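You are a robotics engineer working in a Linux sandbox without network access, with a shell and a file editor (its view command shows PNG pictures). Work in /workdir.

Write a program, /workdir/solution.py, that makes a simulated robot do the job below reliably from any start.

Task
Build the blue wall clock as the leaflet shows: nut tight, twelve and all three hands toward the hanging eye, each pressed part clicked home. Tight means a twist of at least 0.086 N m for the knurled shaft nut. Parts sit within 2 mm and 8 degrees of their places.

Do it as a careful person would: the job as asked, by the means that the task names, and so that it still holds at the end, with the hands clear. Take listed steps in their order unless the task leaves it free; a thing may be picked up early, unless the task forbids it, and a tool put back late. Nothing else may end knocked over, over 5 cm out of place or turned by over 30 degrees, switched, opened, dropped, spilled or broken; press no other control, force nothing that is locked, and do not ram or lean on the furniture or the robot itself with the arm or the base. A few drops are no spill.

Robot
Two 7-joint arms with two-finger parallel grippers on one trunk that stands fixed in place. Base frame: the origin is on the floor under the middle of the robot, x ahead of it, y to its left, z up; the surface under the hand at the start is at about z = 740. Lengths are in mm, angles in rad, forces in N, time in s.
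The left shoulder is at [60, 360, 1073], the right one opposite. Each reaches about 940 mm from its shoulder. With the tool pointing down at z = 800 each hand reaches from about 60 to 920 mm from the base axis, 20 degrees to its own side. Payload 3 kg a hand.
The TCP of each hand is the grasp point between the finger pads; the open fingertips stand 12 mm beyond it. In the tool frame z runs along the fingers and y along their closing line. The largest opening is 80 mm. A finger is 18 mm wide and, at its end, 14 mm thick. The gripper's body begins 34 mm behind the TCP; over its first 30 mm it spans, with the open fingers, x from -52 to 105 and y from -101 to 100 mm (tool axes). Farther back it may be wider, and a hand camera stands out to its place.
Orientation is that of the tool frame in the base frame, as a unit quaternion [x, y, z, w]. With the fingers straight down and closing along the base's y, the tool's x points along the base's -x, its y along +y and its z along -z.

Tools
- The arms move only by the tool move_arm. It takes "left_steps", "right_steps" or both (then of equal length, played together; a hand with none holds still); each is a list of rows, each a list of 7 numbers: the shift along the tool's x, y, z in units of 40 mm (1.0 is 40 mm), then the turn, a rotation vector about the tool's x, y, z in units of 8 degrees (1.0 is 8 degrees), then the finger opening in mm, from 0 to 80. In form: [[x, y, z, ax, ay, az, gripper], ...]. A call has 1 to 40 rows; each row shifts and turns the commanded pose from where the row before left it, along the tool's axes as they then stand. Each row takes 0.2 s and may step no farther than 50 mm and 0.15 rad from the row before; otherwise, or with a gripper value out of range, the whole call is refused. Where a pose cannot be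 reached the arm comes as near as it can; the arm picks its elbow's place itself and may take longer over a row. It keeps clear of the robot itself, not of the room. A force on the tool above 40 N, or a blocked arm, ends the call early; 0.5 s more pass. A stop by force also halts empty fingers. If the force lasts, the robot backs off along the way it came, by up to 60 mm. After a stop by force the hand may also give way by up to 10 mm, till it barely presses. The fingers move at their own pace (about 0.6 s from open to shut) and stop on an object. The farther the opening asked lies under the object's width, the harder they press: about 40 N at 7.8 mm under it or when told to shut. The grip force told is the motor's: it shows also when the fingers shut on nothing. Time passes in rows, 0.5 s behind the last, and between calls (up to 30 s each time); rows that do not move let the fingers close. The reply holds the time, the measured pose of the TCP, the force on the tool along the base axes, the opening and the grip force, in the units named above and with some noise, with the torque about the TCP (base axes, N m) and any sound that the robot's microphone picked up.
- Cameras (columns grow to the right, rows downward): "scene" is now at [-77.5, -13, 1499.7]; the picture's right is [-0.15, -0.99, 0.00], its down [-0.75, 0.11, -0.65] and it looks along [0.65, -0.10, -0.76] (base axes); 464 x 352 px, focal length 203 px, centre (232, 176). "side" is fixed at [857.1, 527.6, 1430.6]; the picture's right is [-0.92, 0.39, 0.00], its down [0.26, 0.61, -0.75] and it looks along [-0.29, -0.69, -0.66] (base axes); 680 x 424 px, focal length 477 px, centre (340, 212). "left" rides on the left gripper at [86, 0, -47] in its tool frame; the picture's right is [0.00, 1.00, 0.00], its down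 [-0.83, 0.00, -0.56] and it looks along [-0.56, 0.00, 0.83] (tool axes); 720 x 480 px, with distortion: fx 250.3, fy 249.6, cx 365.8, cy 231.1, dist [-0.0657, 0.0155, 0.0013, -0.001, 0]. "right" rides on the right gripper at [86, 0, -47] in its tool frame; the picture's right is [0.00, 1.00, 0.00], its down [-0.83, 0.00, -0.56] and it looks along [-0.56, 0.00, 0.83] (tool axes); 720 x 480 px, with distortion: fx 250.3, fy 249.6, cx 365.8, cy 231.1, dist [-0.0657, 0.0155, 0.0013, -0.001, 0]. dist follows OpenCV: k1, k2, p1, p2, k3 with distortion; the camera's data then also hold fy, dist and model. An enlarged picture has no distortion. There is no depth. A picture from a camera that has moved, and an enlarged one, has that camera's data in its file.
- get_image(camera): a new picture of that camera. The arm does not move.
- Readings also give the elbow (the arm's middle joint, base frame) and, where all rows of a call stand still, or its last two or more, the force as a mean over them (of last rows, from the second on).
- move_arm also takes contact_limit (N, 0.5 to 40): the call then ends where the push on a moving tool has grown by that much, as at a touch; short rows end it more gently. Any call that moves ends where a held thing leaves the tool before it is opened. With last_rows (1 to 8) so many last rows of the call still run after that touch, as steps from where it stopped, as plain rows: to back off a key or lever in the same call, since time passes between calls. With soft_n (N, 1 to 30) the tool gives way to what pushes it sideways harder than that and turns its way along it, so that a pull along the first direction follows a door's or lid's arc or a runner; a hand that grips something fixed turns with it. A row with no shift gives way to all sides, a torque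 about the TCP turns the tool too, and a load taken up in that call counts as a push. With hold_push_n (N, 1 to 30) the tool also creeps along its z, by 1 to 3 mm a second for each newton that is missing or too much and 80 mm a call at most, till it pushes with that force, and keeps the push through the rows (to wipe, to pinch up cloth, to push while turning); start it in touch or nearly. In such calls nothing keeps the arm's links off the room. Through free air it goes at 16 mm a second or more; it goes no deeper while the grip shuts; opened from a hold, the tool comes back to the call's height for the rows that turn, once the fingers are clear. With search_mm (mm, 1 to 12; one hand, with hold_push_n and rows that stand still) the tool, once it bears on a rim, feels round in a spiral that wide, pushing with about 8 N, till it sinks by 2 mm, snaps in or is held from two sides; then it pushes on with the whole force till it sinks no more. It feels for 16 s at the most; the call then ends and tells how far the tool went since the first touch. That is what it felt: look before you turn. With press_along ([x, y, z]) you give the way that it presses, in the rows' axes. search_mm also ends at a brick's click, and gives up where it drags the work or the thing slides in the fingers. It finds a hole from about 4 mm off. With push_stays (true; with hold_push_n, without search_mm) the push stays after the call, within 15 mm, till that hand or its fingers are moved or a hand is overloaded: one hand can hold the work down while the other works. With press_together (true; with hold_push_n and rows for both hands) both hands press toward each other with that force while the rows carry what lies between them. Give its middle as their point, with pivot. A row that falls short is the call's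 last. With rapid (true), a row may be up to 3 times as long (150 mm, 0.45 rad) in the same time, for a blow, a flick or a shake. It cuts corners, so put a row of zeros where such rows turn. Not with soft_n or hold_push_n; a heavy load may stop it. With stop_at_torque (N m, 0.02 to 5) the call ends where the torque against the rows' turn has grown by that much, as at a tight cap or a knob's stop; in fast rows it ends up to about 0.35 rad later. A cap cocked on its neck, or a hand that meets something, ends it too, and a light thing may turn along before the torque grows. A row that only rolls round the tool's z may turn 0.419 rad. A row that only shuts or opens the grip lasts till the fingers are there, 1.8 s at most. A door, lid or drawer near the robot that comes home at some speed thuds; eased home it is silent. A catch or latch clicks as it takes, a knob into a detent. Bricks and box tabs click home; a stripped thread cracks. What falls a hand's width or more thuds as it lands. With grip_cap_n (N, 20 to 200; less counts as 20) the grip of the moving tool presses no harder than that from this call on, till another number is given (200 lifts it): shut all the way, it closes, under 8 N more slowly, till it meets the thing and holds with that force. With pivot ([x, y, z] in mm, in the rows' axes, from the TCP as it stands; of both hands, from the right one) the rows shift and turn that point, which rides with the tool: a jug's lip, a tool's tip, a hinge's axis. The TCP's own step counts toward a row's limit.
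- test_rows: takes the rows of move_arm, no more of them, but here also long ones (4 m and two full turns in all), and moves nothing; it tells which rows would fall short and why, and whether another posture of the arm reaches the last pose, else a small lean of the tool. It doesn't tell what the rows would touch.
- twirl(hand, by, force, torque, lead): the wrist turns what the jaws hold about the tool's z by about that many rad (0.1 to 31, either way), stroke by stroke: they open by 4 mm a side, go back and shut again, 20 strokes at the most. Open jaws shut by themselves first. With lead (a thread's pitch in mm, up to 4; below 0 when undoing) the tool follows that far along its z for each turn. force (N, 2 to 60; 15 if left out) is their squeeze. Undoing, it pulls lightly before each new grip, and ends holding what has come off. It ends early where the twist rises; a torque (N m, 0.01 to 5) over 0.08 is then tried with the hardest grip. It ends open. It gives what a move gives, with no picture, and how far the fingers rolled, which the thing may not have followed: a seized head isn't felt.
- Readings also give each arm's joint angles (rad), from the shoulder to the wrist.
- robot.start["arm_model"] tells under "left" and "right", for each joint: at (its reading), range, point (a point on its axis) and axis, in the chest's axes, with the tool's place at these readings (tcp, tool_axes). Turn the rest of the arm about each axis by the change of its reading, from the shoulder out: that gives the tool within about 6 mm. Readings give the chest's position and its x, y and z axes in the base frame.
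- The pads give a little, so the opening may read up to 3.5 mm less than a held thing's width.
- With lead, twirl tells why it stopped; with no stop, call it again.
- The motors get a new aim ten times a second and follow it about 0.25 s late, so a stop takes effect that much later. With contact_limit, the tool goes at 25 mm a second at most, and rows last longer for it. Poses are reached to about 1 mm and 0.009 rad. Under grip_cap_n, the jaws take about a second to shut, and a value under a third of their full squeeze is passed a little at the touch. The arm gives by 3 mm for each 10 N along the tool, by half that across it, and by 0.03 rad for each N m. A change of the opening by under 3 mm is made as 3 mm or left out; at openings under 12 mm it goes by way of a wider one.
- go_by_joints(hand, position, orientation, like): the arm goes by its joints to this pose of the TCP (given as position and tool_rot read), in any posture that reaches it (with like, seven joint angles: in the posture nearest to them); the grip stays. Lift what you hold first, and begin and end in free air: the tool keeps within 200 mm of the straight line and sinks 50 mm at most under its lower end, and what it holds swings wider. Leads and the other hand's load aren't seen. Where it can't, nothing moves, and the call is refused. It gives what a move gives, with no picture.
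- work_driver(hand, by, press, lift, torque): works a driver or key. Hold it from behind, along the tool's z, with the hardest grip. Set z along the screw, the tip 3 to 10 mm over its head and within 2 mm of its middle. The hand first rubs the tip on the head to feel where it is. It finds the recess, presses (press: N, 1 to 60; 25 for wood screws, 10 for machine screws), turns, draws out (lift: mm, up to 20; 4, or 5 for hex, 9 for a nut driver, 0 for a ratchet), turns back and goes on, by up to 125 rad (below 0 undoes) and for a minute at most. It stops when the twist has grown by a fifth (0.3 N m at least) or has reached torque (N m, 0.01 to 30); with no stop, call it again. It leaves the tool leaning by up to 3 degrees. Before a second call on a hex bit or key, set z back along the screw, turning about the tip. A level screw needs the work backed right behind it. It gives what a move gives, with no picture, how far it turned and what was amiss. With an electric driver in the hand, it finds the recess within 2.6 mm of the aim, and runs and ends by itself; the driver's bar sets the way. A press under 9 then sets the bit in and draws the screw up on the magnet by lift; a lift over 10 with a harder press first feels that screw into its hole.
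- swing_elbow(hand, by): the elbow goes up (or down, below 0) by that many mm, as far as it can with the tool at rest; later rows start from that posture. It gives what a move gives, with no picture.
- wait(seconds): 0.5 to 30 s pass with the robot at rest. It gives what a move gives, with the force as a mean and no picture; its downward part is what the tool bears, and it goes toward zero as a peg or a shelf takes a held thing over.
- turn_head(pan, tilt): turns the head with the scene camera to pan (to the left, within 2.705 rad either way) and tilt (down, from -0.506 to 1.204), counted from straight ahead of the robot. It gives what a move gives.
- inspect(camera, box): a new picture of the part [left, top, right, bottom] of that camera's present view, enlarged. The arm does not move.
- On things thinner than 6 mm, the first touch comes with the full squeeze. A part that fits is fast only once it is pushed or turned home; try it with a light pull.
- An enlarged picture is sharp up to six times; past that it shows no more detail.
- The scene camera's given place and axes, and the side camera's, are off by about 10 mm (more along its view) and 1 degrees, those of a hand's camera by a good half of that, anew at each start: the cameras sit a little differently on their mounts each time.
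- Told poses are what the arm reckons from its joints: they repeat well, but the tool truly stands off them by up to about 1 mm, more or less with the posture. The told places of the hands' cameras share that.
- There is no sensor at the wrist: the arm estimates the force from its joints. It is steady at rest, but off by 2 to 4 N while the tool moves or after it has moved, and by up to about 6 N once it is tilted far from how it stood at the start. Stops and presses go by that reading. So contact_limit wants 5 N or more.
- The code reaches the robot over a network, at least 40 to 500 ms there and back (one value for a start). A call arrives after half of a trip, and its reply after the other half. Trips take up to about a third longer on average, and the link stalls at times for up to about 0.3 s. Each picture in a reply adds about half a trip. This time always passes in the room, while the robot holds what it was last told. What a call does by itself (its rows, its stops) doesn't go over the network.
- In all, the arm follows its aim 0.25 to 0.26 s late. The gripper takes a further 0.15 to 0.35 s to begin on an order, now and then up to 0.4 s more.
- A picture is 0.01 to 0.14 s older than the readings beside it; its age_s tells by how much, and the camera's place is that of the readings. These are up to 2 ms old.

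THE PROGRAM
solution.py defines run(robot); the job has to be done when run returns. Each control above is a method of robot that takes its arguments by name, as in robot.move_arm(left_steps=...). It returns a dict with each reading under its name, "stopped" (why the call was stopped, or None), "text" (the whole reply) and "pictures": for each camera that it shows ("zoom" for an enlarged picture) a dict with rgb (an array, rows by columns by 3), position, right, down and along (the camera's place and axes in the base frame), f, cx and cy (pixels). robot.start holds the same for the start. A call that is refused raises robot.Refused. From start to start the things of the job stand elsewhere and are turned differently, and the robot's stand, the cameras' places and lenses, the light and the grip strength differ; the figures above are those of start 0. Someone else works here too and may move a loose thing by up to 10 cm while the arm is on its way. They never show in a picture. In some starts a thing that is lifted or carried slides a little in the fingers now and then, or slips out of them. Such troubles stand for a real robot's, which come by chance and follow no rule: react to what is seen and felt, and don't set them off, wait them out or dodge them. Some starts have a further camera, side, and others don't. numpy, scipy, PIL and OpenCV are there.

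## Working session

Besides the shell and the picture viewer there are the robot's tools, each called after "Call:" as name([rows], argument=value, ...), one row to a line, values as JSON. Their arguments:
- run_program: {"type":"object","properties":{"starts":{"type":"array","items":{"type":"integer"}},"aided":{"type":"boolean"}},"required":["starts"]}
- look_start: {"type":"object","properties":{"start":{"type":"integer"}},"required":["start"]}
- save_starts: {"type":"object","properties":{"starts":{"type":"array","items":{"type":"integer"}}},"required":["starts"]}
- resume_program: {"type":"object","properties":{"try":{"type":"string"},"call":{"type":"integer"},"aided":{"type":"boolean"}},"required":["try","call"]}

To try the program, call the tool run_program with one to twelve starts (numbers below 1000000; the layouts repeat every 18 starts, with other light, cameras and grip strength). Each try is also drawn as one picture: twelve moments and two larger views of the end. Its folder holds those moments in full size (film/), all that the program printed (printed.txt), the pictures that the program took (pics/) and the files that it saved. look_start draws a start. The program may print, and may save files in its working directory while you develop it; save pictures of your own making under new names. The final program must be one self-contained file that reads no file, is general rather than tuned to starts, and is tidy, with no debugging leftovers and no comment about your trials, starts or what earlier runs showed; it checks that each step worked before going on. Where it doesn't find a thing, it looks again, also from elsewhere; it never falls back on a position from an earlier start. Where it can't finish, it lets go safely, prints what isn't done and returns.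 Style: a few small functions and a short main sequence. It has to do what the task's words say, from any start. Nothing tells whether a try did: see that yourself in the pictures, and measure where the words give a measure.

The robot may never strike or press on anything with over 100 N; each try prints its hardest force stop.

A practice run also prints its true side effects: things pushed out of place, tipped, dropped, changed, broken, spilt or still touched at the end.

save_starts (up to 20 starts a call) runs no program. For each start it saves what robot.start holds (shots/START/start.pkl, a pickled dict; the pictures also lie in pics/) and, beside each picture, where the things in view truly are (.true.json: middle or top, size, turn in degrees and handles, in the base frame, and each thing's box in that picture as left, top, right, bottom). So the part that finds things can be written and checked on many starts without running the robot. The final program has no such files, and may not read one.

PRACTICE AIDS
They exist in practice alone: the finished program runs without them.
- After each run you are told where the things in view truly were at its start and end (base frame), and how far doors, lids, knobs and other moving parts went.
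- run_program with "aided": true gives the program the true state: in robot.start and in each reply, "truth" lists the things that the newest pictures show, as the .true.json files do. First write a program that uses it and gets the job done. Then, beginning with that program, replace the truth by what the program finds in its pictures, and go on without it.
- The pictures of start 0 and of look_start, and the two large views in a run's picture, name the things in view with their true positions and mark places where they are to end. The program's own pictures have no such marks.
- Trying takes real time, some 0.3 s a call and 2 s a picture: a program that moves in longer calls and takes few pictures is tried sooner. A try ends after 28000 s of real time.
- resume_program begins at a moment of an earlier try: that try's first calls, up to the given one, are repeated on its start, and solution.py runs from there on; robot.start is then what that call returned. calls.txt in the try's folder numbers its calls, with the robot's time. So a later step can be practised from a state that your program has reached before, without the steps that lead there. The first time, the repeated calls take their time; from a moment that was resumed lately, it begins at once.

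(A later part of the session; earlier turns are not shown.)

```bash
cd /workdir && cat src/d_arm.py src/e_bench.py
```

```text
# ---------------------------------------------------------------- the arms

CAMERA = pose(86.2, 0, -47.4, pitch=-34.27) @ pose(yaw=90)
REACH = 790.0
CRAMPED = 285.0
OUT_OF_REACH = 5000
TIP = 12.0
MEETING = 430.0, 0.0, TABLE + 180


class Arm:
    """One arm with its hand camera; grasp is the pose of what it holds, in the tool's frame."""

    def __init__(self, robot, side):
        self.robot, self.side = robot, side
        self.hand = 1 if side == 'left' else -1
        self.shoulder = np.array([60.0, 360.0 * self.hand])
        self.other = None
        self.lens = robot.start['pictures'][side]
        self.mount = CAMERA
        self.posture = list(robot.start[f'{side}_joint angles'])
        self.aside = tool_down((420, 520 * self.hand, TABLE + 340), 0)
        self.opening = 80.0
        self.sounds = []
        self.grasp, self.hold, self.held_width = None, None, 0.0
        self.read(robot.start)

    def hear(self, reply):
        self.sounds += re.findall('snap|click|pop', ' '.join(re.findall('heard.*', reply['text'])))
        return reply

    def read(self, reply):
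        get = lambda name: np.array(reply[f'{self.side}_{name}'], float)
        self.tool = pose(*get('position'))
        self.tool[:3, :3] = Rotation.from_quat(get('tool_rot')).as_matrix()
        self.force, self.width = get('force'), float(get('gripper_width'))
        return self.hear(reply)

    def play(self, rows, **options):
        """Tells whether the rows ran to their end."""
        rows = [[*map(float, row), self.opening] for row in rows]
        reply = self.read(self.robot.move_arm(**{f'{self.side}_steps': rows}, **options))
        if self.grasp is not None and (not self.holds() or 'left the tool' in reply['text']):
            raise Missing('it has left the fingers')
        return not reply['stopped']

    def move(self, *goals, step=40.0, **options):
        """Moves through the goals in rows of at most a step; tells whether it went all the way."""
        rows = []
        for here, goal in zip((self.tool, *goals), goals):
            shift = goal[:3, 3] - here[:3, 3]
            turn = Rotation.from_matrix(here[:3, :3].T @ goal[:3, :3]).as_rotvec()
            n = max(1, math.ceil(norm(shift) / step), math.ceil(norm(turn) / 0.14))
            for k in range(n):
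                axes = here[:3, :3] @ Rotation.from_rotvec(turn * k / n).as_matrix()
                rows.append(np.r_[shift @ axes / n / 40, np.degrees(turn) / n / 8])
        return all(self.play(rows[first:first + 40], **options) for first in range(0, len(rows), 40))

    def stay(self, seconds, **options):
        self.play(np.zeros((round(seconds / 0.2), 6)), **options)

    def lift(self, height, step=25.0):
        self.move(raised(self.tool, height), step=step)

    def lower(self, depth, step=1.5, limit=6):
        """Goes down till it touches something."""
        return not self.move(raised(self.tool, -depth), step=step, contact_limit=limit)

    def span(self, m):
        return norm(m[:2, 3] - self.shoulder)

    def twist(self, m):
        """The wrist's angle at a pose of the tool."""
        return wrap(yaw_of(m) - bearing(m[:3, 3], self.shoulder) + 45) - 45

    def effort(self, m):
        """How awkward a pose of the tool is; it should not lean to the side where the hand is long."""
        twist, span = self.twist(m), self.span(m)
        beyond = span > REACH or span < 235 or not -205 < twist < 115
        return 0.02 * span + max(0, span - 740, CRAMPED - span) + 0.1 * abs(twist) + 150 * (m[2, 0] < -0.1) + OUT_OF_REACH * beyond

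    def near(self, m, reach=REACH - 15):
        """The pose nearest to this one that is well within reach."""
        return pose(*(m[:2, 3] - self.shoulder) * (np.clip(self.span(m), CRAMPED, reach) / self.span(m) - 1)) @ m

    def travel(self, goal, height=TABLE + 100):
        """Goes up, across and down to a goal, turning the wrist the way it has room."""
        height = max(height, min(self.tool[2, 3], goal[2, 3]))
        ends = [np.r_[m[:2, 3], max(height, m[2, 3]), self.twist(m)] for m in (self.tool, goal)]
        way = [self.near(tool_down(p[:3], p[3] + bearing(p, self.shoulder)), REACH) for p in np.linspace(*ends, 4)]
        if norm(ends[0] - ends[1]) < 60:
            way = [way[0], way[-1]]
        if not self.move(*way[int(self.tool[2, 3] > height - 1):], goal, step=45) or norm((self.tool - goal)[:3, 3]) > 15:
            self.unwind()
            raise Trouble(f'the {self.side} arm did not get through')

    def park(self):
        self.travel(self.aside, TABLE + 220)

    def unwind(self):
        """Goes aside by the joints, back into the posture that the arm began in."""
        self.lift(max(0.0, MEETING[2] - self.tool[2, 3]))
        with contextlib.suppress(self.robot.Refused):
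            self.read(self.robot.go_by_joints(hand=self.side, position=self.aside[:3, 3].tolist(),
                                              orientation=[0, 1, 0, 0], like=self.posture))

    def stand_by(self):
        """The pose from which the hand meets the other."""
        return tool_down(np.add(MEETING, (0, 170 * self.hand, 0)), -90 * self.hand)

    def settle(self, goal, point=(0, 0, 0)):
        """Corrects till a point of the tool is where it would be at the goal."""
        for _ in range(3):
            miss = carry(goal, point) - carry(self.tool, point)
            if np.abs(miss).max() < 0.6:
                break
            self.move(pose(*0.8 * miss * (np.abs(miss) > 0.5)) @ self.tool)

    def grip(self, opening, **options):
        self.opening = min(80.0, float(opening))
        self.stay(0.6 if opening else 1.0, **options)

    def take(self, part, grip):
        """Shuts the fingers on a part."""
        self.grip(grip.shut, grip_cap_n=part.squeeze)
        self.stay(0.6)
        tolerance = 0.8 + 0.07 * grip.width
        if not -tolerance - part.soft < self.width - grip.width < tolerance:
            raise Trouble('the fingers did not close on it')
        self.grasp, self.hold, self.held_width = inv(self.tool) @ part.pose, grip, self.width

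    def holds(self):
        return self.grasp is not None and -max(0.6, 0.6 * self.held_width) < self.width - self.held_width < 2.5

    def press(self, clicks):
        """Presses down ever harder, giving way sideways, till so many clicks are heard or the arm stops."""
        inward = (self.shoulder - self.tool[:2, 3]) / self.span(self.tool)
        for _ in range(9):
            depth = 2.3 if self.force[2] < 31 else 7.0
            give = 0.15 * self.force[:2] + 0.12 * depth * inward
            if len(self.sounds) >= clicks or not self.move(pose(*give, -depth) @ self.tool, step=2.5):
                break

    def ease(self):
        """Takes the load off the tool."""
        self.stay(0.2)
        for _ in range(3):
            if self.force[2] > 4:
                self.move(pose(*0.15 * self.force[:2], 0.3 * self.force[2]) @ self.tool, step=4)

    def release(self, gap=6.0):
        self.grasp = None
        self.ease()
        self.grip(self.width + gap)
        self.lift(35)

    def look(self, points, margin):
        """An enlarged picture of some points and so many mm around them."""
        q = carry(inv(self.tool @ self.mount), points)
        slopes = q[:, :2] / q[:, 2:].clip(20)
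        k1, k2 = self.lens['dist'][:2]
        r2 = (slopes ** 2).sum(1, keepdims=True).clip(0, 3)
        uv = self.lens['f'] * slopes * (1 + k1 * r2 + k2 * r2 ** 2) + [self.lens['cx'], self.lens['cy']]
        low, high = uv.min(0).clip(0, [720, 480]), uv.max(0).clip(0, [720, 480])
        half = (high - low) / 2 + margin * self.lens['f'] / q[:, 2].clip(20).mean()
        half = np.array([1.5, 1.0]) * np.clip(max(half / [1.5, 1.0]), 30, 240)
        centre = ((low + high) / 2).clip(half, [720, 480] - half)
        return self.picture(np.r_[centre - half, centre + half])

    def picture(self, box=(0, 0, 720, 480)):
        zoom = self.hear(self.robot.inspect(camera=self.side, box=[round(v) for v in box]))['pictures']['zoom']
        axes = Rotation.from_matrix(np.c_[zoom['right'], zoom['down'], zoom['along']]).as_matrix()
        self.tool = self.tool.copy()
        self.tool[:3, :3] = axes @ CAMERA[:3, :3].T
        return zoom

    def view(self, picture):
        return View(picture, self.tool, self.mount, self.width)

    def calibrate(self):
        """Finds the camera's true place on the hand from pictures of the fingers."""
        sights = []
        for opening in (16, 50, 80):
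            self.grip(opening)
            self.stay(0.2)
            picture = self.picture([250 - opening, 250 - opening / 8, 470 + opening, 420 + opening * 0.7])
            sights.append((View(picture, np.eye(4), CAMERA), fingers(self.width)))
        rough, _ = locate(sights[1:2], np.eye(4), (14, 14, 18), (3, 3, 3, 0.5, 0.5, 0.5), step=2)
        found, agree = fit(sights, rough, (3, 3, 3, 1, 1, 1), 1.5)
        self.mount = inv(found) @ CAMERA
        return agree > 0.6


# ---------------------------------------------------------------- looking

SURE = 0.45
SURVEY = 'case', 'dial', 'battery', 'rubber', 'brass', 'nut', 'movement', 'long', 'sweep', 'short', 'stud', 'bezel'
LOOKOUTS = (0, 0), (-130, 0), (0, 220), (0, -220), (100, 0)


def see(arm, part, guess, within, turn=5.0, variants=(pose(),), depth=0.0, side=2.0):
    """Looks for a part so many mm and degrees around a guess: its pose, how sure that is, and the sight."""
    sight = arm.view(arm.look(carry(guess, part.outline), within + 5)), part.edges
    step = 2.0 if part.size > 25 and within > 4 else 1.0
    yaws = around(min(turn, part.period / 2), math.degrees(2 * step / part.size))
    turns = [variant @ pose(yaw=yaw) for variant in variants for yaw in yaws]
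    m, agree = locate([sight], guess, (within, within, depth), part.slack(side), turns, step, part.patience())
    return unrolled(m) if part.rolls else m, agree, sight


def spot(arm, part, guess, within, turn=5.0):
    """Looks for a loose part, whose height may be in doubt."""
    eye = (arm.tool @ arm.mount)[:3, 3]
    pitch = min(12, (eye[2] - guess[2, 3]) * (2.0 if part.size > 25 else 1.0) / part.size)
    return see(arm, part, guess, within, turn, part.variants(guess, eye, part.doubt, pitch))


def see_in_hand(arm, part):
    """Finds anew how a part lies in the fingers."""
    view = View(arm.look(carry(arm.tool @ arm.grasp, part.outline), 8), np.eye(4), arm.mount, arm.width)
    small = part.size < 20
    slack = 0.1 if small else 1.5, 2, 1.5, part.size / 25, part.size / 25, 2 if part.period else 0
    grasp, agree = fit([(view, part.edges)], arm.grasp, slack, 1.5)
    if agree < SURE + 0.2:
        hinge = pose(*arm.grasp[:3, 3] * small)
        swings = [inv(arm.grasp) @ hinge @ pose(pitch=angle) @ inv(hinge) @ arm.grasp for angle in around(15, 3)]
        slid, better = locate([(view, part.edges)], arm.grasp, (0 if small else 4, 1, 5), slack, swings)
        if better > max(SURE, agree) + 0.15:
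            grasp, agree = slid, better
    if agree > SURE - 0.1:
        arm.grasp = grasp


def overlook(arm, part, m, yaw):
    """Brings the camera over a part at a pose, the tool at this yaw."""
    points = carry(m, part.outline)
    centre = (points.min(0) + points.max(0)) / 2
    radius = norm(points - centre, axis=1).max()
    arm.travel(arm.near(raised(tool_down(centre, yaw), 55 + 0.75 * radius) @ pose(x=0.3 * radius - 62)))


def sight_up(arm, part, guess, tool):
    """Finds a part exactly, looking from above and then from just over a pose of the tool."""
    straight = lambda m: m if lean_of(m) > 6 else level(m)
    overlook(arm, part, guess, yaw_of(tool))
    first, agree, above = spot(arm, part, guess, 8)
    if agree > SURE:
        turn = wrap(yaw_of(first) - yaw_of(guess)) * bool(part.period)
        near = pose(*first[:3, 3], np.clip(turn, -25, 25)) @ pose(*-guess[:3, 3]) @ tool
        arm.travel(raised(near, 24 + part.doubt / 4), 0)
        second, agree, beside = see(arm, part, first, 1, 0, part.variants(first, above[0].eye, 3 + part.doubt / 3, 1.5))
        if agree > SURE - 0.15:
            second[:3, 3] = meet([above[0].eye, beside[0].eye], [first[:3, 3], second[:3, 3]])
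            m = fit([above, beside], second, part.slack(), 1)[0]
            return straight(unrolled(m) if part.rolls else m)
    raise Missing('it is not where it was')


def seek(arm, part, near, free=lambda point: True):
    """Looks for a part from one lookout after another, first near a point; free tells where it can be."""
    best, strictness = (0, None, None), 0.2 * bool(part.patience())
    for offset in LOOKOUTS:
        centre = near + (*offset, 0)
        arm.travel(arm.near(tool_down((*centre[:2], TABLE + 270), 0) @ pose(pitch=15), 640))
        for radius in (130, 330):
            view = arm.view(arm.look([centre], radius))
            found = [(score / (1 + (norm(m[:3, 3] - near) / 400) ** 2), m)
                     for score, m in likely_poses(view, part, centre, radius) if free(m[:2, 3])]
            for _, guess in sorted(found, key=lambda pair: -pair[0])[:4]:
                m, agree, _ = spot(arm, part, guess, 14 if part.size > 60 else 6, 12 if len(part.patches) > 1 else 180)
                if agree > best[0] and free(m[:2, 3]):
                    best = agree, m, view
                if best[0] > SURE + 0.15 + max(0, strictness):
                    part.view = best[2]
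                    return best[1]
                strictness -= 0.02
    raise Stuck(f'the {part.name} is not to be seen')


def examine(arm, part):
    """Looks at a fallen part from its side, which tells which way up it lies."""
    sides = [tool_down((*part.pose[:2, 3], TABLE + 42), yaw_of(part.pose) + turn) @ pose(x=30) for turn in (0, 180)]
    for tool in sorted(sides, key=arm.effort):
        with contextlib.suppress(Missing):
            if arm.effort(tool) < OUT_OF_REACH and part.doubt:
                part.pose, part.doubt = sight_up(arm, part, part.pose, tool), 0


def clutter(part, tool, grip):
    """How mottled the picture is where the fingers come down and close."""
    ways = np.outer((-1, 1), np.arange(grip.width / 2 + 3, grip.opening / 2 + 16, 2)).flat
    points = carry(tool, list(itertools.product(around(10, 2), ways, [grip.pose[2, 3]])))
    logs = np.log(part.view.sample(part.view.pixels(points)[None])[0] + 6)
    return (logs - 0.7 * logs[:, 1:2]).std(0).sum()


# ---------------------------------------------------------------- the bench

SHIFTS = sorted(itertools.product(range(-120, 31, 10), range(-120, 121, 10)), key=norm)

# An arm takes a part, which lies at first, with a grip; the placer's tool ends at last.
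Plan = collections.namedtuple('Plan', 'cost arm grip first placer last', defaults=(None, None))


def cost_of(plan):
    return plan.cost


def best_plan(takings, part, frame):
    """The easiest way to take a part to its seat in a clock at this pose."""
    def onward(plan):
        placer, grip = plan.arm, plan.grip
        while grip.then:
            placer, grip = placer.other, grip.then
        ends = [m @ grip.pose for m in part.ways_in(frame)] if grip.fits else [placer.stand_by()]
        last = min(ends, key=placer.effort)
        return plan._replace(cost=plan.cost + placer.effort(last), placer=placer, last=last)

    return min(map(onward, takings), key=cost_of)


class Bench:
    """The arms, the parts, and the clock as far as it is built."""

    def __init__(self, robot):
        self.arms = [Arm(robot, 'left'), Arm(robot, 'right')]
        self.arms[1].other, self.arms[0].other = self.arms
        self.parts = kit()
        self.case, self.movement, _, _, self.dial, *_, self.bezel = self.parts
        self.case.inside = True
        self.built = [self.case]
        self.above = None       # the working arm's last sight of the clock from above

    def use(self, arm):
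        """One arm works at a time; the other waits aside."""
        if arm is not self.arm:
            self.arm.park()
            self.above = None
        self.arm = arm
        return arm

    def loose(self):
        return [part for part in self.parts if not part.inside]

    def others(self, part):
        for other in self.built[1:]:
            other.pose = self.seat(other)
        return [other for other in self.parts if other is not part]

    def mark(self):
        """The part that the clock is found by."""
        return self.dial if self.dial.inside else self.movement if self.movement.home else self.case

    def seat(self, part):
        return self.case.pose @ part.seat

    def survey(self):
        for arm in self.arms[::-1]:
            if not any(arm.calibrate() for _ in range(3)):
                raise Stuck(f'the {arm.side} camera does not show its fingers')
        self.arms[1].park()
        near, known = (620, 60), []
        for part in sorted(self.parts, key=lambda part: SURVEY.index(part.name.split()[0])):
            free = lambda point: all(other.distance(point) > 6 for other in known)
            part.pose = part.source = seek(self.arm, part, np.r_[near, TABLE + part.rest], free)
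            part.stand = pose(*part.pose[:2, 3], TABLE + 19) if part.rest > 15 else None
            near = part.pose[:2, 3]
            known.append(part)

    def find_again(self, part):
        """Seeks a part that has been moved or has fallen, be it into the clock."""
        alike = [other for other in self.others(part) if other.size < 60 and other is not self.movement
                 and (not other.inside or other.edges is part.edges or other.tight)]
        taken = [carry(self.case.pose, (0, EYE, 0))[:2], *(other.pose[:2, 3] for other in alike)]
        if part.size < 20:
            taken += list(carry(self.bezel.pose, self.bezel.outline)[:, :2])
        part.doubt, part.astray = 22, True
        part.pose = seek(self.arm, part, np.r_[part.pose[:2, 3], TABLE + 20],
                         lambda point: norm(np.subtract(taken, point), axis=1).min() > 6)
        if any(grip.then for grip in part.grips):
            examine(self.arm, part)

    def see_clock(self, within, turn=5.0, turned=0.0, earlier=None):
        """Finds the clock anew from where the camera is, with the help of an earlier sight; returns its own."""
        mark = self.mark()
        m, agree, sight = see(self.arm, mark, self.seat(mark) @ pose(yaw=turned), within, turn)
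        if agree > SURE - 0.1:
            self.case.pose = (fit([earlier, sight], m, mark.slack(), 1)[0] if earlier else m) @ inv(mark.seat)
            return sight

    def find_clock(self, yaw):
        """Looks down on the clock, the tool at this yaw to it, and seeks it if it has been moved."""
        mark = self.mark()
        for _ in range(3):
            overlook(self.arm, mark, self.seat(mark), yaw_of(self.case.pose) + yaw)
            self.above = self.see_clock(8)
            if self.above:
                return
            self.case.pose = seek(self.arm, mark, self.seat(mark)[:3, 3]) @ inv(mark.seat)
        raise Stuck('the clock is not to be seen')

    def obstacles(self, part):
        """Points on the other parts and on the posts that parts stand on."""
        shaft = line((0, 0, 17), (0, 0, 38))[:, :3]
        points = [carry(other.pose, other.outline) for other in self.others(part)]
        points += [carry(other.stand, circle(6, 0, n=8)[:, :3]) for other in self.parts if other.stand is not None]
        return np.vstack([*points, carry(self.movement.pose, shaft[:0] if part is self.movement else shaft)])

    def takings(self, part, tried=()):
        """For each arm and grip, the easiest way to take a part; tried are the tool's poses that failed."""
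        obstacles = self.obstacles(part)

        def taking(arm, grip, first):
            tool = part.grip_at(first, grip)
            x, y, z = carry(inv(tool), obstacles).T
            hit = (abs(x) < 10.5) & (abs(y) > grip.width / 2) & (abs(y) < grip.opening / 2 + 16) & (z < TIP - 1.5)
            cost = arm.effort(tool) + grip.opening + 8 * (arm is not self.arm) + 300 * hit.any()
            cost += 20 * slant_of(first @ grip.pose)
            cost += sum(150 * (norm((tool - m)[:2, 3]) < 6) * (tool[:3, 1] @ m[:3, 1]) ** 8 for m in tried)
            if part.astray:
                cost += 250 * clutter(part, tool, grip) + 200 * abs(tool[:3, 1] @ first[:3, 2])
            return Plan(cost, arm, grip, first)

        if not part.fit_grips():
            raise Stuck(f'the {part.name} lies so that it cannot be taken')
        return [min((taking(arm, grip, part.pose @ twin) for twin in part.twins), key=cost_of)
                for arm, grip in itertools.product(self.arms, part.fit_grips())]

    def has_room(self, part, m):
        """Whether a part could lie at a pose, clear of the clock, the loose parts, and the boards and stands."""
        points = carry(m, part.outline)[:, :2]
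        things = [(other.pose, other.margin) for other in [self.case, *self.loose()] if other is not part]
        things += [(other.source, other.margin) for other in self.built[1:] if other.rest > 12]
        return all(norm(points - at[:2, 3], axis=1).min() > margin + 8 for at, margin in things)

    def free_place(self, part):
        """Where the hand in the fingers can be laid down: on the mat, near where the movement lay."""
        for shift in SHIFTS:
            places = [pose(*self.movement.source[:2, 3] + shift, TABLE + 1.4, yaw) @ pose(y=-20) for yaw in range(0, 360, 45)]
            for m in sorted(places, key=lambda m: self.arm.effort(m @ inv(self.arm.grasp))):
                if self.has_room(part, m) and self.arm.effort(m @ inv(self.arm.grasp)) < OUT_OF_REACH:
                    return m
        raise Stuck(f'there is no room to lay the {part.name} down')
```

```bash
cd /workdir && cat src/f_steps.py
```

```text
# ---------------------------------------------------------------- the steps

WEIGHT_ON_NUT = 10


def holding(arm, part, m):
    """The pose of the tool that brings the part in its fingers to a pose."""
    tool = m @ inv(arm.grasp)
    return tool if part.size > 25 and 1.2 < slant_of(tool) < 45 else upright(tool, m[:3, 3])


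def grab(bench, part, plan, deeper=0.0):
    """Takes a part in the fingers where it lies."""
    arm, grip = bench.use(plan.arm), plan.grip
    arm.opening = float(grip.opening)
    seen = sight_up(arm, part, plan.first, part.grip_at(plan.first, grip))
    part.pose = min((seen @ twin for twin in part.twins), key=lambda m: angle_between(m, plan.first))
    if grip not in part.fit_grips() or angle_between(part.pose, plan.first) > 25:
        raise Trouble('it lies otherwise than thought')
    goal = raised(part.grip_at(part.pose, grip), -deeper)
    foot = carry(part.pose, part.outline)[:, 2].min()
    arm.move(raised(goal, 13))
    arm.settle(raised(goal, 13))
    arm.lower(arm.tool[2, 3] - goal[2, 3], 3, 8)
    if arm.tool[2, 3] > max(goal[2, 3] + 3.5, foot + TIP + 2):
        raise Trouble('the fingers do not get down beside it')
    if arm.force[2] > 6:
        arm.ease()
    arm.take(part, grip)


def room_needed(bench, part, takings):
    """The least shift of the clock after which an arm can bring a part into it."""
    def serves(frame, reach):
        plan = best_plan(takings, part, frame)
        return plan.cost < OUT_OF_REACH and plan.placer.span(plan.last) < reach

    if not serves(bench.case.pose, REACH - 10):
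        for reach, shift in itertools.product((REACH - 35, REACH - 15), SHIFTS):
            if bench.has_room(bench.case, pose(*shift) @ bench.case.pose) and serves(pose(*shift) @ bench.case.pose, reach):
                return pose(*shift)


def draw_nearer(bench, shift):
    """Slides the clock over the mat, held by its wall."""
    bench.find_clock(-yaw_of(bench.case.pose))
    handle = bench.dial if bench.dial.inside else bench.case
    handle.pose = bench.seat(handle)
    plan = best_plan(bench.takings(handle), handle, shift @ bench.case.pose)
    grab(bench, handle, plan)
    plan.arm.move(shift @ plan.arm.tool, step=6, contact_limit=15)
    bench.case.pose = level(plan.arm.tool @ plan.arm.grasp) @ inv(handle.seat)
    plan.arm.release()


def pick(bench, part, tried):
    shift = room_needed(bench, part, bench.takings(part, tried))
    if shift is not None:
        draw_nearer(bench, shift)
    plan = best_plan(bench.takings(part, tried), part, bench.case.pose)
    arm = bench.use(plan.arm)
    if part.size < 60 and not plan.grip.then:
        bench.find_clock(yaw_of(plan.last) - yaw_of(bench.case.pose))
    tried.append(part.grip_at(plan.first, plan.grip))
    grab(bench, part, plan, min(1.0, 0.5 * (len(tried) - 1)))
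    part.source, part.doubt = part.pose, 0
    see_in_hand(arm, part)
    arm.lift(9, step=3)
    tried.pop()


def lay_down(arm, part, m):
    """Lays the part in the fingers down at a pose."""
    arm.travel(raised(holding(arm, part, m), 20))
    arm.lower(21)
    part.pose = m
    arm.release()


def hand_over(bench, part):
    """Holds a part out sideways for the other hand to take."""
    giver, taker, grip = bench.arm, bench.arm.other, bench.arm.hold.then
    giver.travel(giver.stand_by())
    giver.move(tool_down(MEETING, yaw_of(giver.tool)) @ pose(pitch=-90))
    part.pose = min((giver.tool @ giver.grasp @ twin for twin in part.twins),
                    key=lambda m: (m @ grip.pose)[:3, 1] @ giver.tool[:3, 1])
    taker.opening = float(grip.opening)
    taker.travel(taker.stand_by())
    try:
        taker.move(back(part.pose @ grip.pose, 90), back(part.pose @ grip.pose, 20))
        taker.settle(back(part.pose @ grip.pose, 9))
        taker.move(back(part.pose @ grip.pose, -1.5 * grip.fits), step=1.5, contact_limit=6)
        taker.take(part, grip)
        giver.grasp, bench.arm, bench.above = None, taker, None
    finally:
        idle = bench.arm.other
        idle.grip(24)
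        for arm in (idle, bench.arm):
            arm.move(back(arm.tool, 60), arm.stand_by())
            arm.unwind()


def bring_over(bench, part, fresh):
    """Carries a part low to a hair over its seat, and returns that seat in the clock's frame."""
    arm = bench.arm
    seat = inv(bench.case.pose) @ min(part.ways_in(bench.case.pose), key=lambda m: arm.effort(m @ inv(arm.grasp)))
    over = lambda height: holding(arm, part, raised(bench.case.pose @ seat, height))
    if part.size > 60 or not fresh:
        bench.find_clock(yaw_of(over(0)) - yaw_of(bench.case.pose))
        see_in_hand(arm, part)
    clear = TABLE + 54 + max(TIP, arm.grasp[2, 3])
    arm.travel(over(max(part.hover + 6, clear - over(0)[2, 3])), clear)
    if part.size < 60 and not bench.see_clock(1, 0, earlier=bench.above) and (fresh or not part.rolls):
        raise Trouble('the clock is not where it was')
    see_in_hand(arm, part)
    arm.move(over(part.hover))
    arm.settle(over(part.hover), arm.grasp[:3, 3])
    return seat


def insert(bench, part, fresh):
    """Brings the part in the fingers to its seat, feels for the way in, and lets it go."""
    arm = bench.arm
    seat = bring_over(bench, part, fresh)
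    height = lambda: (arm.tool @ arm.grasp - bench.case.pose @ seat)[2, 3]
    arm.sounds = part.sounds = []
    if not part.tight:
        arm.lower(part.hover + 1.5)
    if height() > part.rim:
        arm.stay(1, hold_push_n=8, search_mm=3)
    if height() > part.rim + part.soft and not arm.sounds:
        raise Trouble('it did not go in')
    if part.tight:
        arm.press(part.clicks)
    part.pose = arm.tool @ arm.grasp
    arm.release()
    part.inside, part.home = True, len(part.sounds) >= max(1, part.clicks) and part.sounds[-1] != 'pop'


def push_home(bench, part):
    """Presses on a part with the fingertips; one that does not click is only touched down."""
    point, opening = part.push
    options = [(arm, part.seat @ raised(tool_down(point, yaw), TIP)) for arm in bench.arms for yaw in (90, -90)]
    arm, tool = min(options, key=lambda o: o[0].effort(bench.case.pose @ o[1]) + 8 * (o[0] is not bench.arm))
    bench.use(arm).opening = float(opening)
    bench.find_clock(yaw_of(tool))
    arm.travel(raised(bench.case.pose @ tool, 25), 0)
    arm.settle(raised(bench.case.pose @ tool, 13))
    arm.sounds = []
    arm.lower(15)
    if part.clicks:
        arm.press(max(1, part.clicks - len(part.sounds)))
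    arm.ease()
    arm.lift(35)
    part.sounds = part.sounds + arm.sounds
    part.home = bool(part.sounds) and arm.sounds[-1:] != ['pop']


def screw_down(bench, nut):
    """Turns the nut, pressing so that the clock stays, till the hardest grip slips down it or the clock gives way."""
    arm = bench.arm
    for _ in range(14):
        axis = carry(bench.seat(nut), (0, 0, 14.8))
        start = tool_down(axis, 100 + bearing(axis, arm.shoulder))
        arm.opening = 28.0
        arm.travel(raised(start, 3), 0)
        arm.settle(start)
        arm.grip(0, grip_cap_n=200)
        arm.stay(0.8, hold_push_n=WEIGHT_ON_NUT)
        if abs(arm.width - nut.grips[0].width) > 2:
            raise Trouble('the fingers did not close on it')
        heading = yaw_of(bench.case.pose)
        for _ in range(4):
            height = arm.tool[2, 3]
            arm.play([(0, 0, 0, 0, 0, 75 / 8 / 5)] * 5, hold_push_n=WEIGHT_ON_NUT)
            if not bench.see_clock(3, 40, -35):
                raise Trouble('the dial is not seen')
            if height - arm.tool[2, 3] > 1.2 or wrap(heading - yaw_of(bench.case.pose)) > 12:
                return arm.release(12)
        arm.ease()
        arm.grip(28)
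    raise Trouble('it does not get tight')


def height_in_seat(bench, part):
    """Looks how far over its seat a part lies, if need be once more from above; infinite if it is not seen there."""
    for again in (False, True):
        if again or not bench.see_clock(4):
            bench.find_clock(yaw_of(bench.arm.tool) - yaw_of(bench.case.pose))
        seat = bench.seat(part)
        m, agree, _ = see(bench.arm, part, raised(seat, part.rim / 2), 1, depth=2 + part.rim / 2, side=0.3)
        x, y, z = (inv(seat) @ m)[:3, 3]
        if agree > SURE - 0.1 and math.hypot(x, y) < 2.5 and abs(wrap(yaw_of(m) - yaw_of(seat), part.period or 1)) < 7:
            part.pose = m
            return z
    return math.inf


def check(bench, part):
    height = height_in_seat(bench, part)
    if height == math.inf:
        raise (Trouble if part.home else Missing)('it is not seen in its seat')
    return height


def fasten(bench, part):
    """Makes a part fast that has been put into its place."""
    if part.name == 'nut':
        check(bench, part)
        screw_down(bench, part)
        if check(bench, part) > 2.8:
            raise Trouble('it is not down yet')
    elif part.clicks:
        check(bench, part)
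        if not part.home:
            push_home(bench, part)
            if not part.home:
                raise Trouble('it has not clicked')
            check(bench, part)
    elif height_in_seat(bench, part) > 1.2:
        push_home(bench, part)
        if check(bench, part) > 4:
            part.inside = False
            raise Trouble('it hangs on the shaft')


def recover(bench, part, troubles):
    """Gets clear after a step has failed, and finds out where the part is."""
    arm = bench.arm
    arm.read(arm.robot.wait(seconds=0.6))
    if arm.holds():
        arm.ease()
        arm.lift(30)
        if len(troubles) % 3 == 0:
            lay_down(arm, part, part.source)
        return
    slipped = arm.grasp is not None
    if slipped:
        part.pose = arm.tool @ arm.grasp
    arm.release()
    if slipped or isinstance(troubles[-1], Missing):
        part.inside = slipped and norm((part.pose - bench.seat(part))[:2, 3]) < 3 and part is not bench.dial
        if not part.inside:
            bench.find_again(part)


def advance(bench, part, tried):
    """Brings a part into its place, or a stage nearer to it."""
    fresh = not bench.arm.holds()
    if fresh:
        pick(bench, part, tried)
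    if bench.arm.hold.then:
        hand_over(bench, part)
    elif bench.arm.hold.fits:
        insert(bench, part, fresh)
    else:
        lay_down(bench.arm, part, bench.free_place(part))


def build_in(bench, part):
    """Puts a part into the clock and makes it fast; a step that fails is tried again."""
    tried, troubles = [], []
    while len(troubles) < 8:
        try:
            if troubles:
                recover(bench, part, troubles)
            while not part.inside:
                advance(bench, part, tried)
            fasten(bench, part)
            return bench.built.append(part)
        except Trouble as trouble:
            print(f'{part.name}: {trouble}')
            troubles.append(trouble)
    raise Stuck(f'the {part.name} is not fast in its place')


def withdraw(bench):
    """Lays down what is still in the fingers and takes the hand away."""
    with contextlib.suppress(Trouble):
        if bench.arm.holds():
            bench.arm.lift(30)
            lay_down(bench.arm, bench.loose()[0], bench.loose()[0].source)
    with contextlib.suppress(Trouble):
        bench.arm.release()
        bench.arm.park()


def run(robot):
    bench = Bench(robot)
    try:
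        bench.survey()
        for part in bench.loose():
            build_in(bench, part)
        print('The clock is built.')
    except (Trouble, Stuck, robot.Refused) as reason:
        print(f'Stopped: {reason}. Not done:', ', '.join(part.name for part in bench.parts if part not in bench.built))
    withdraw(bench)
```

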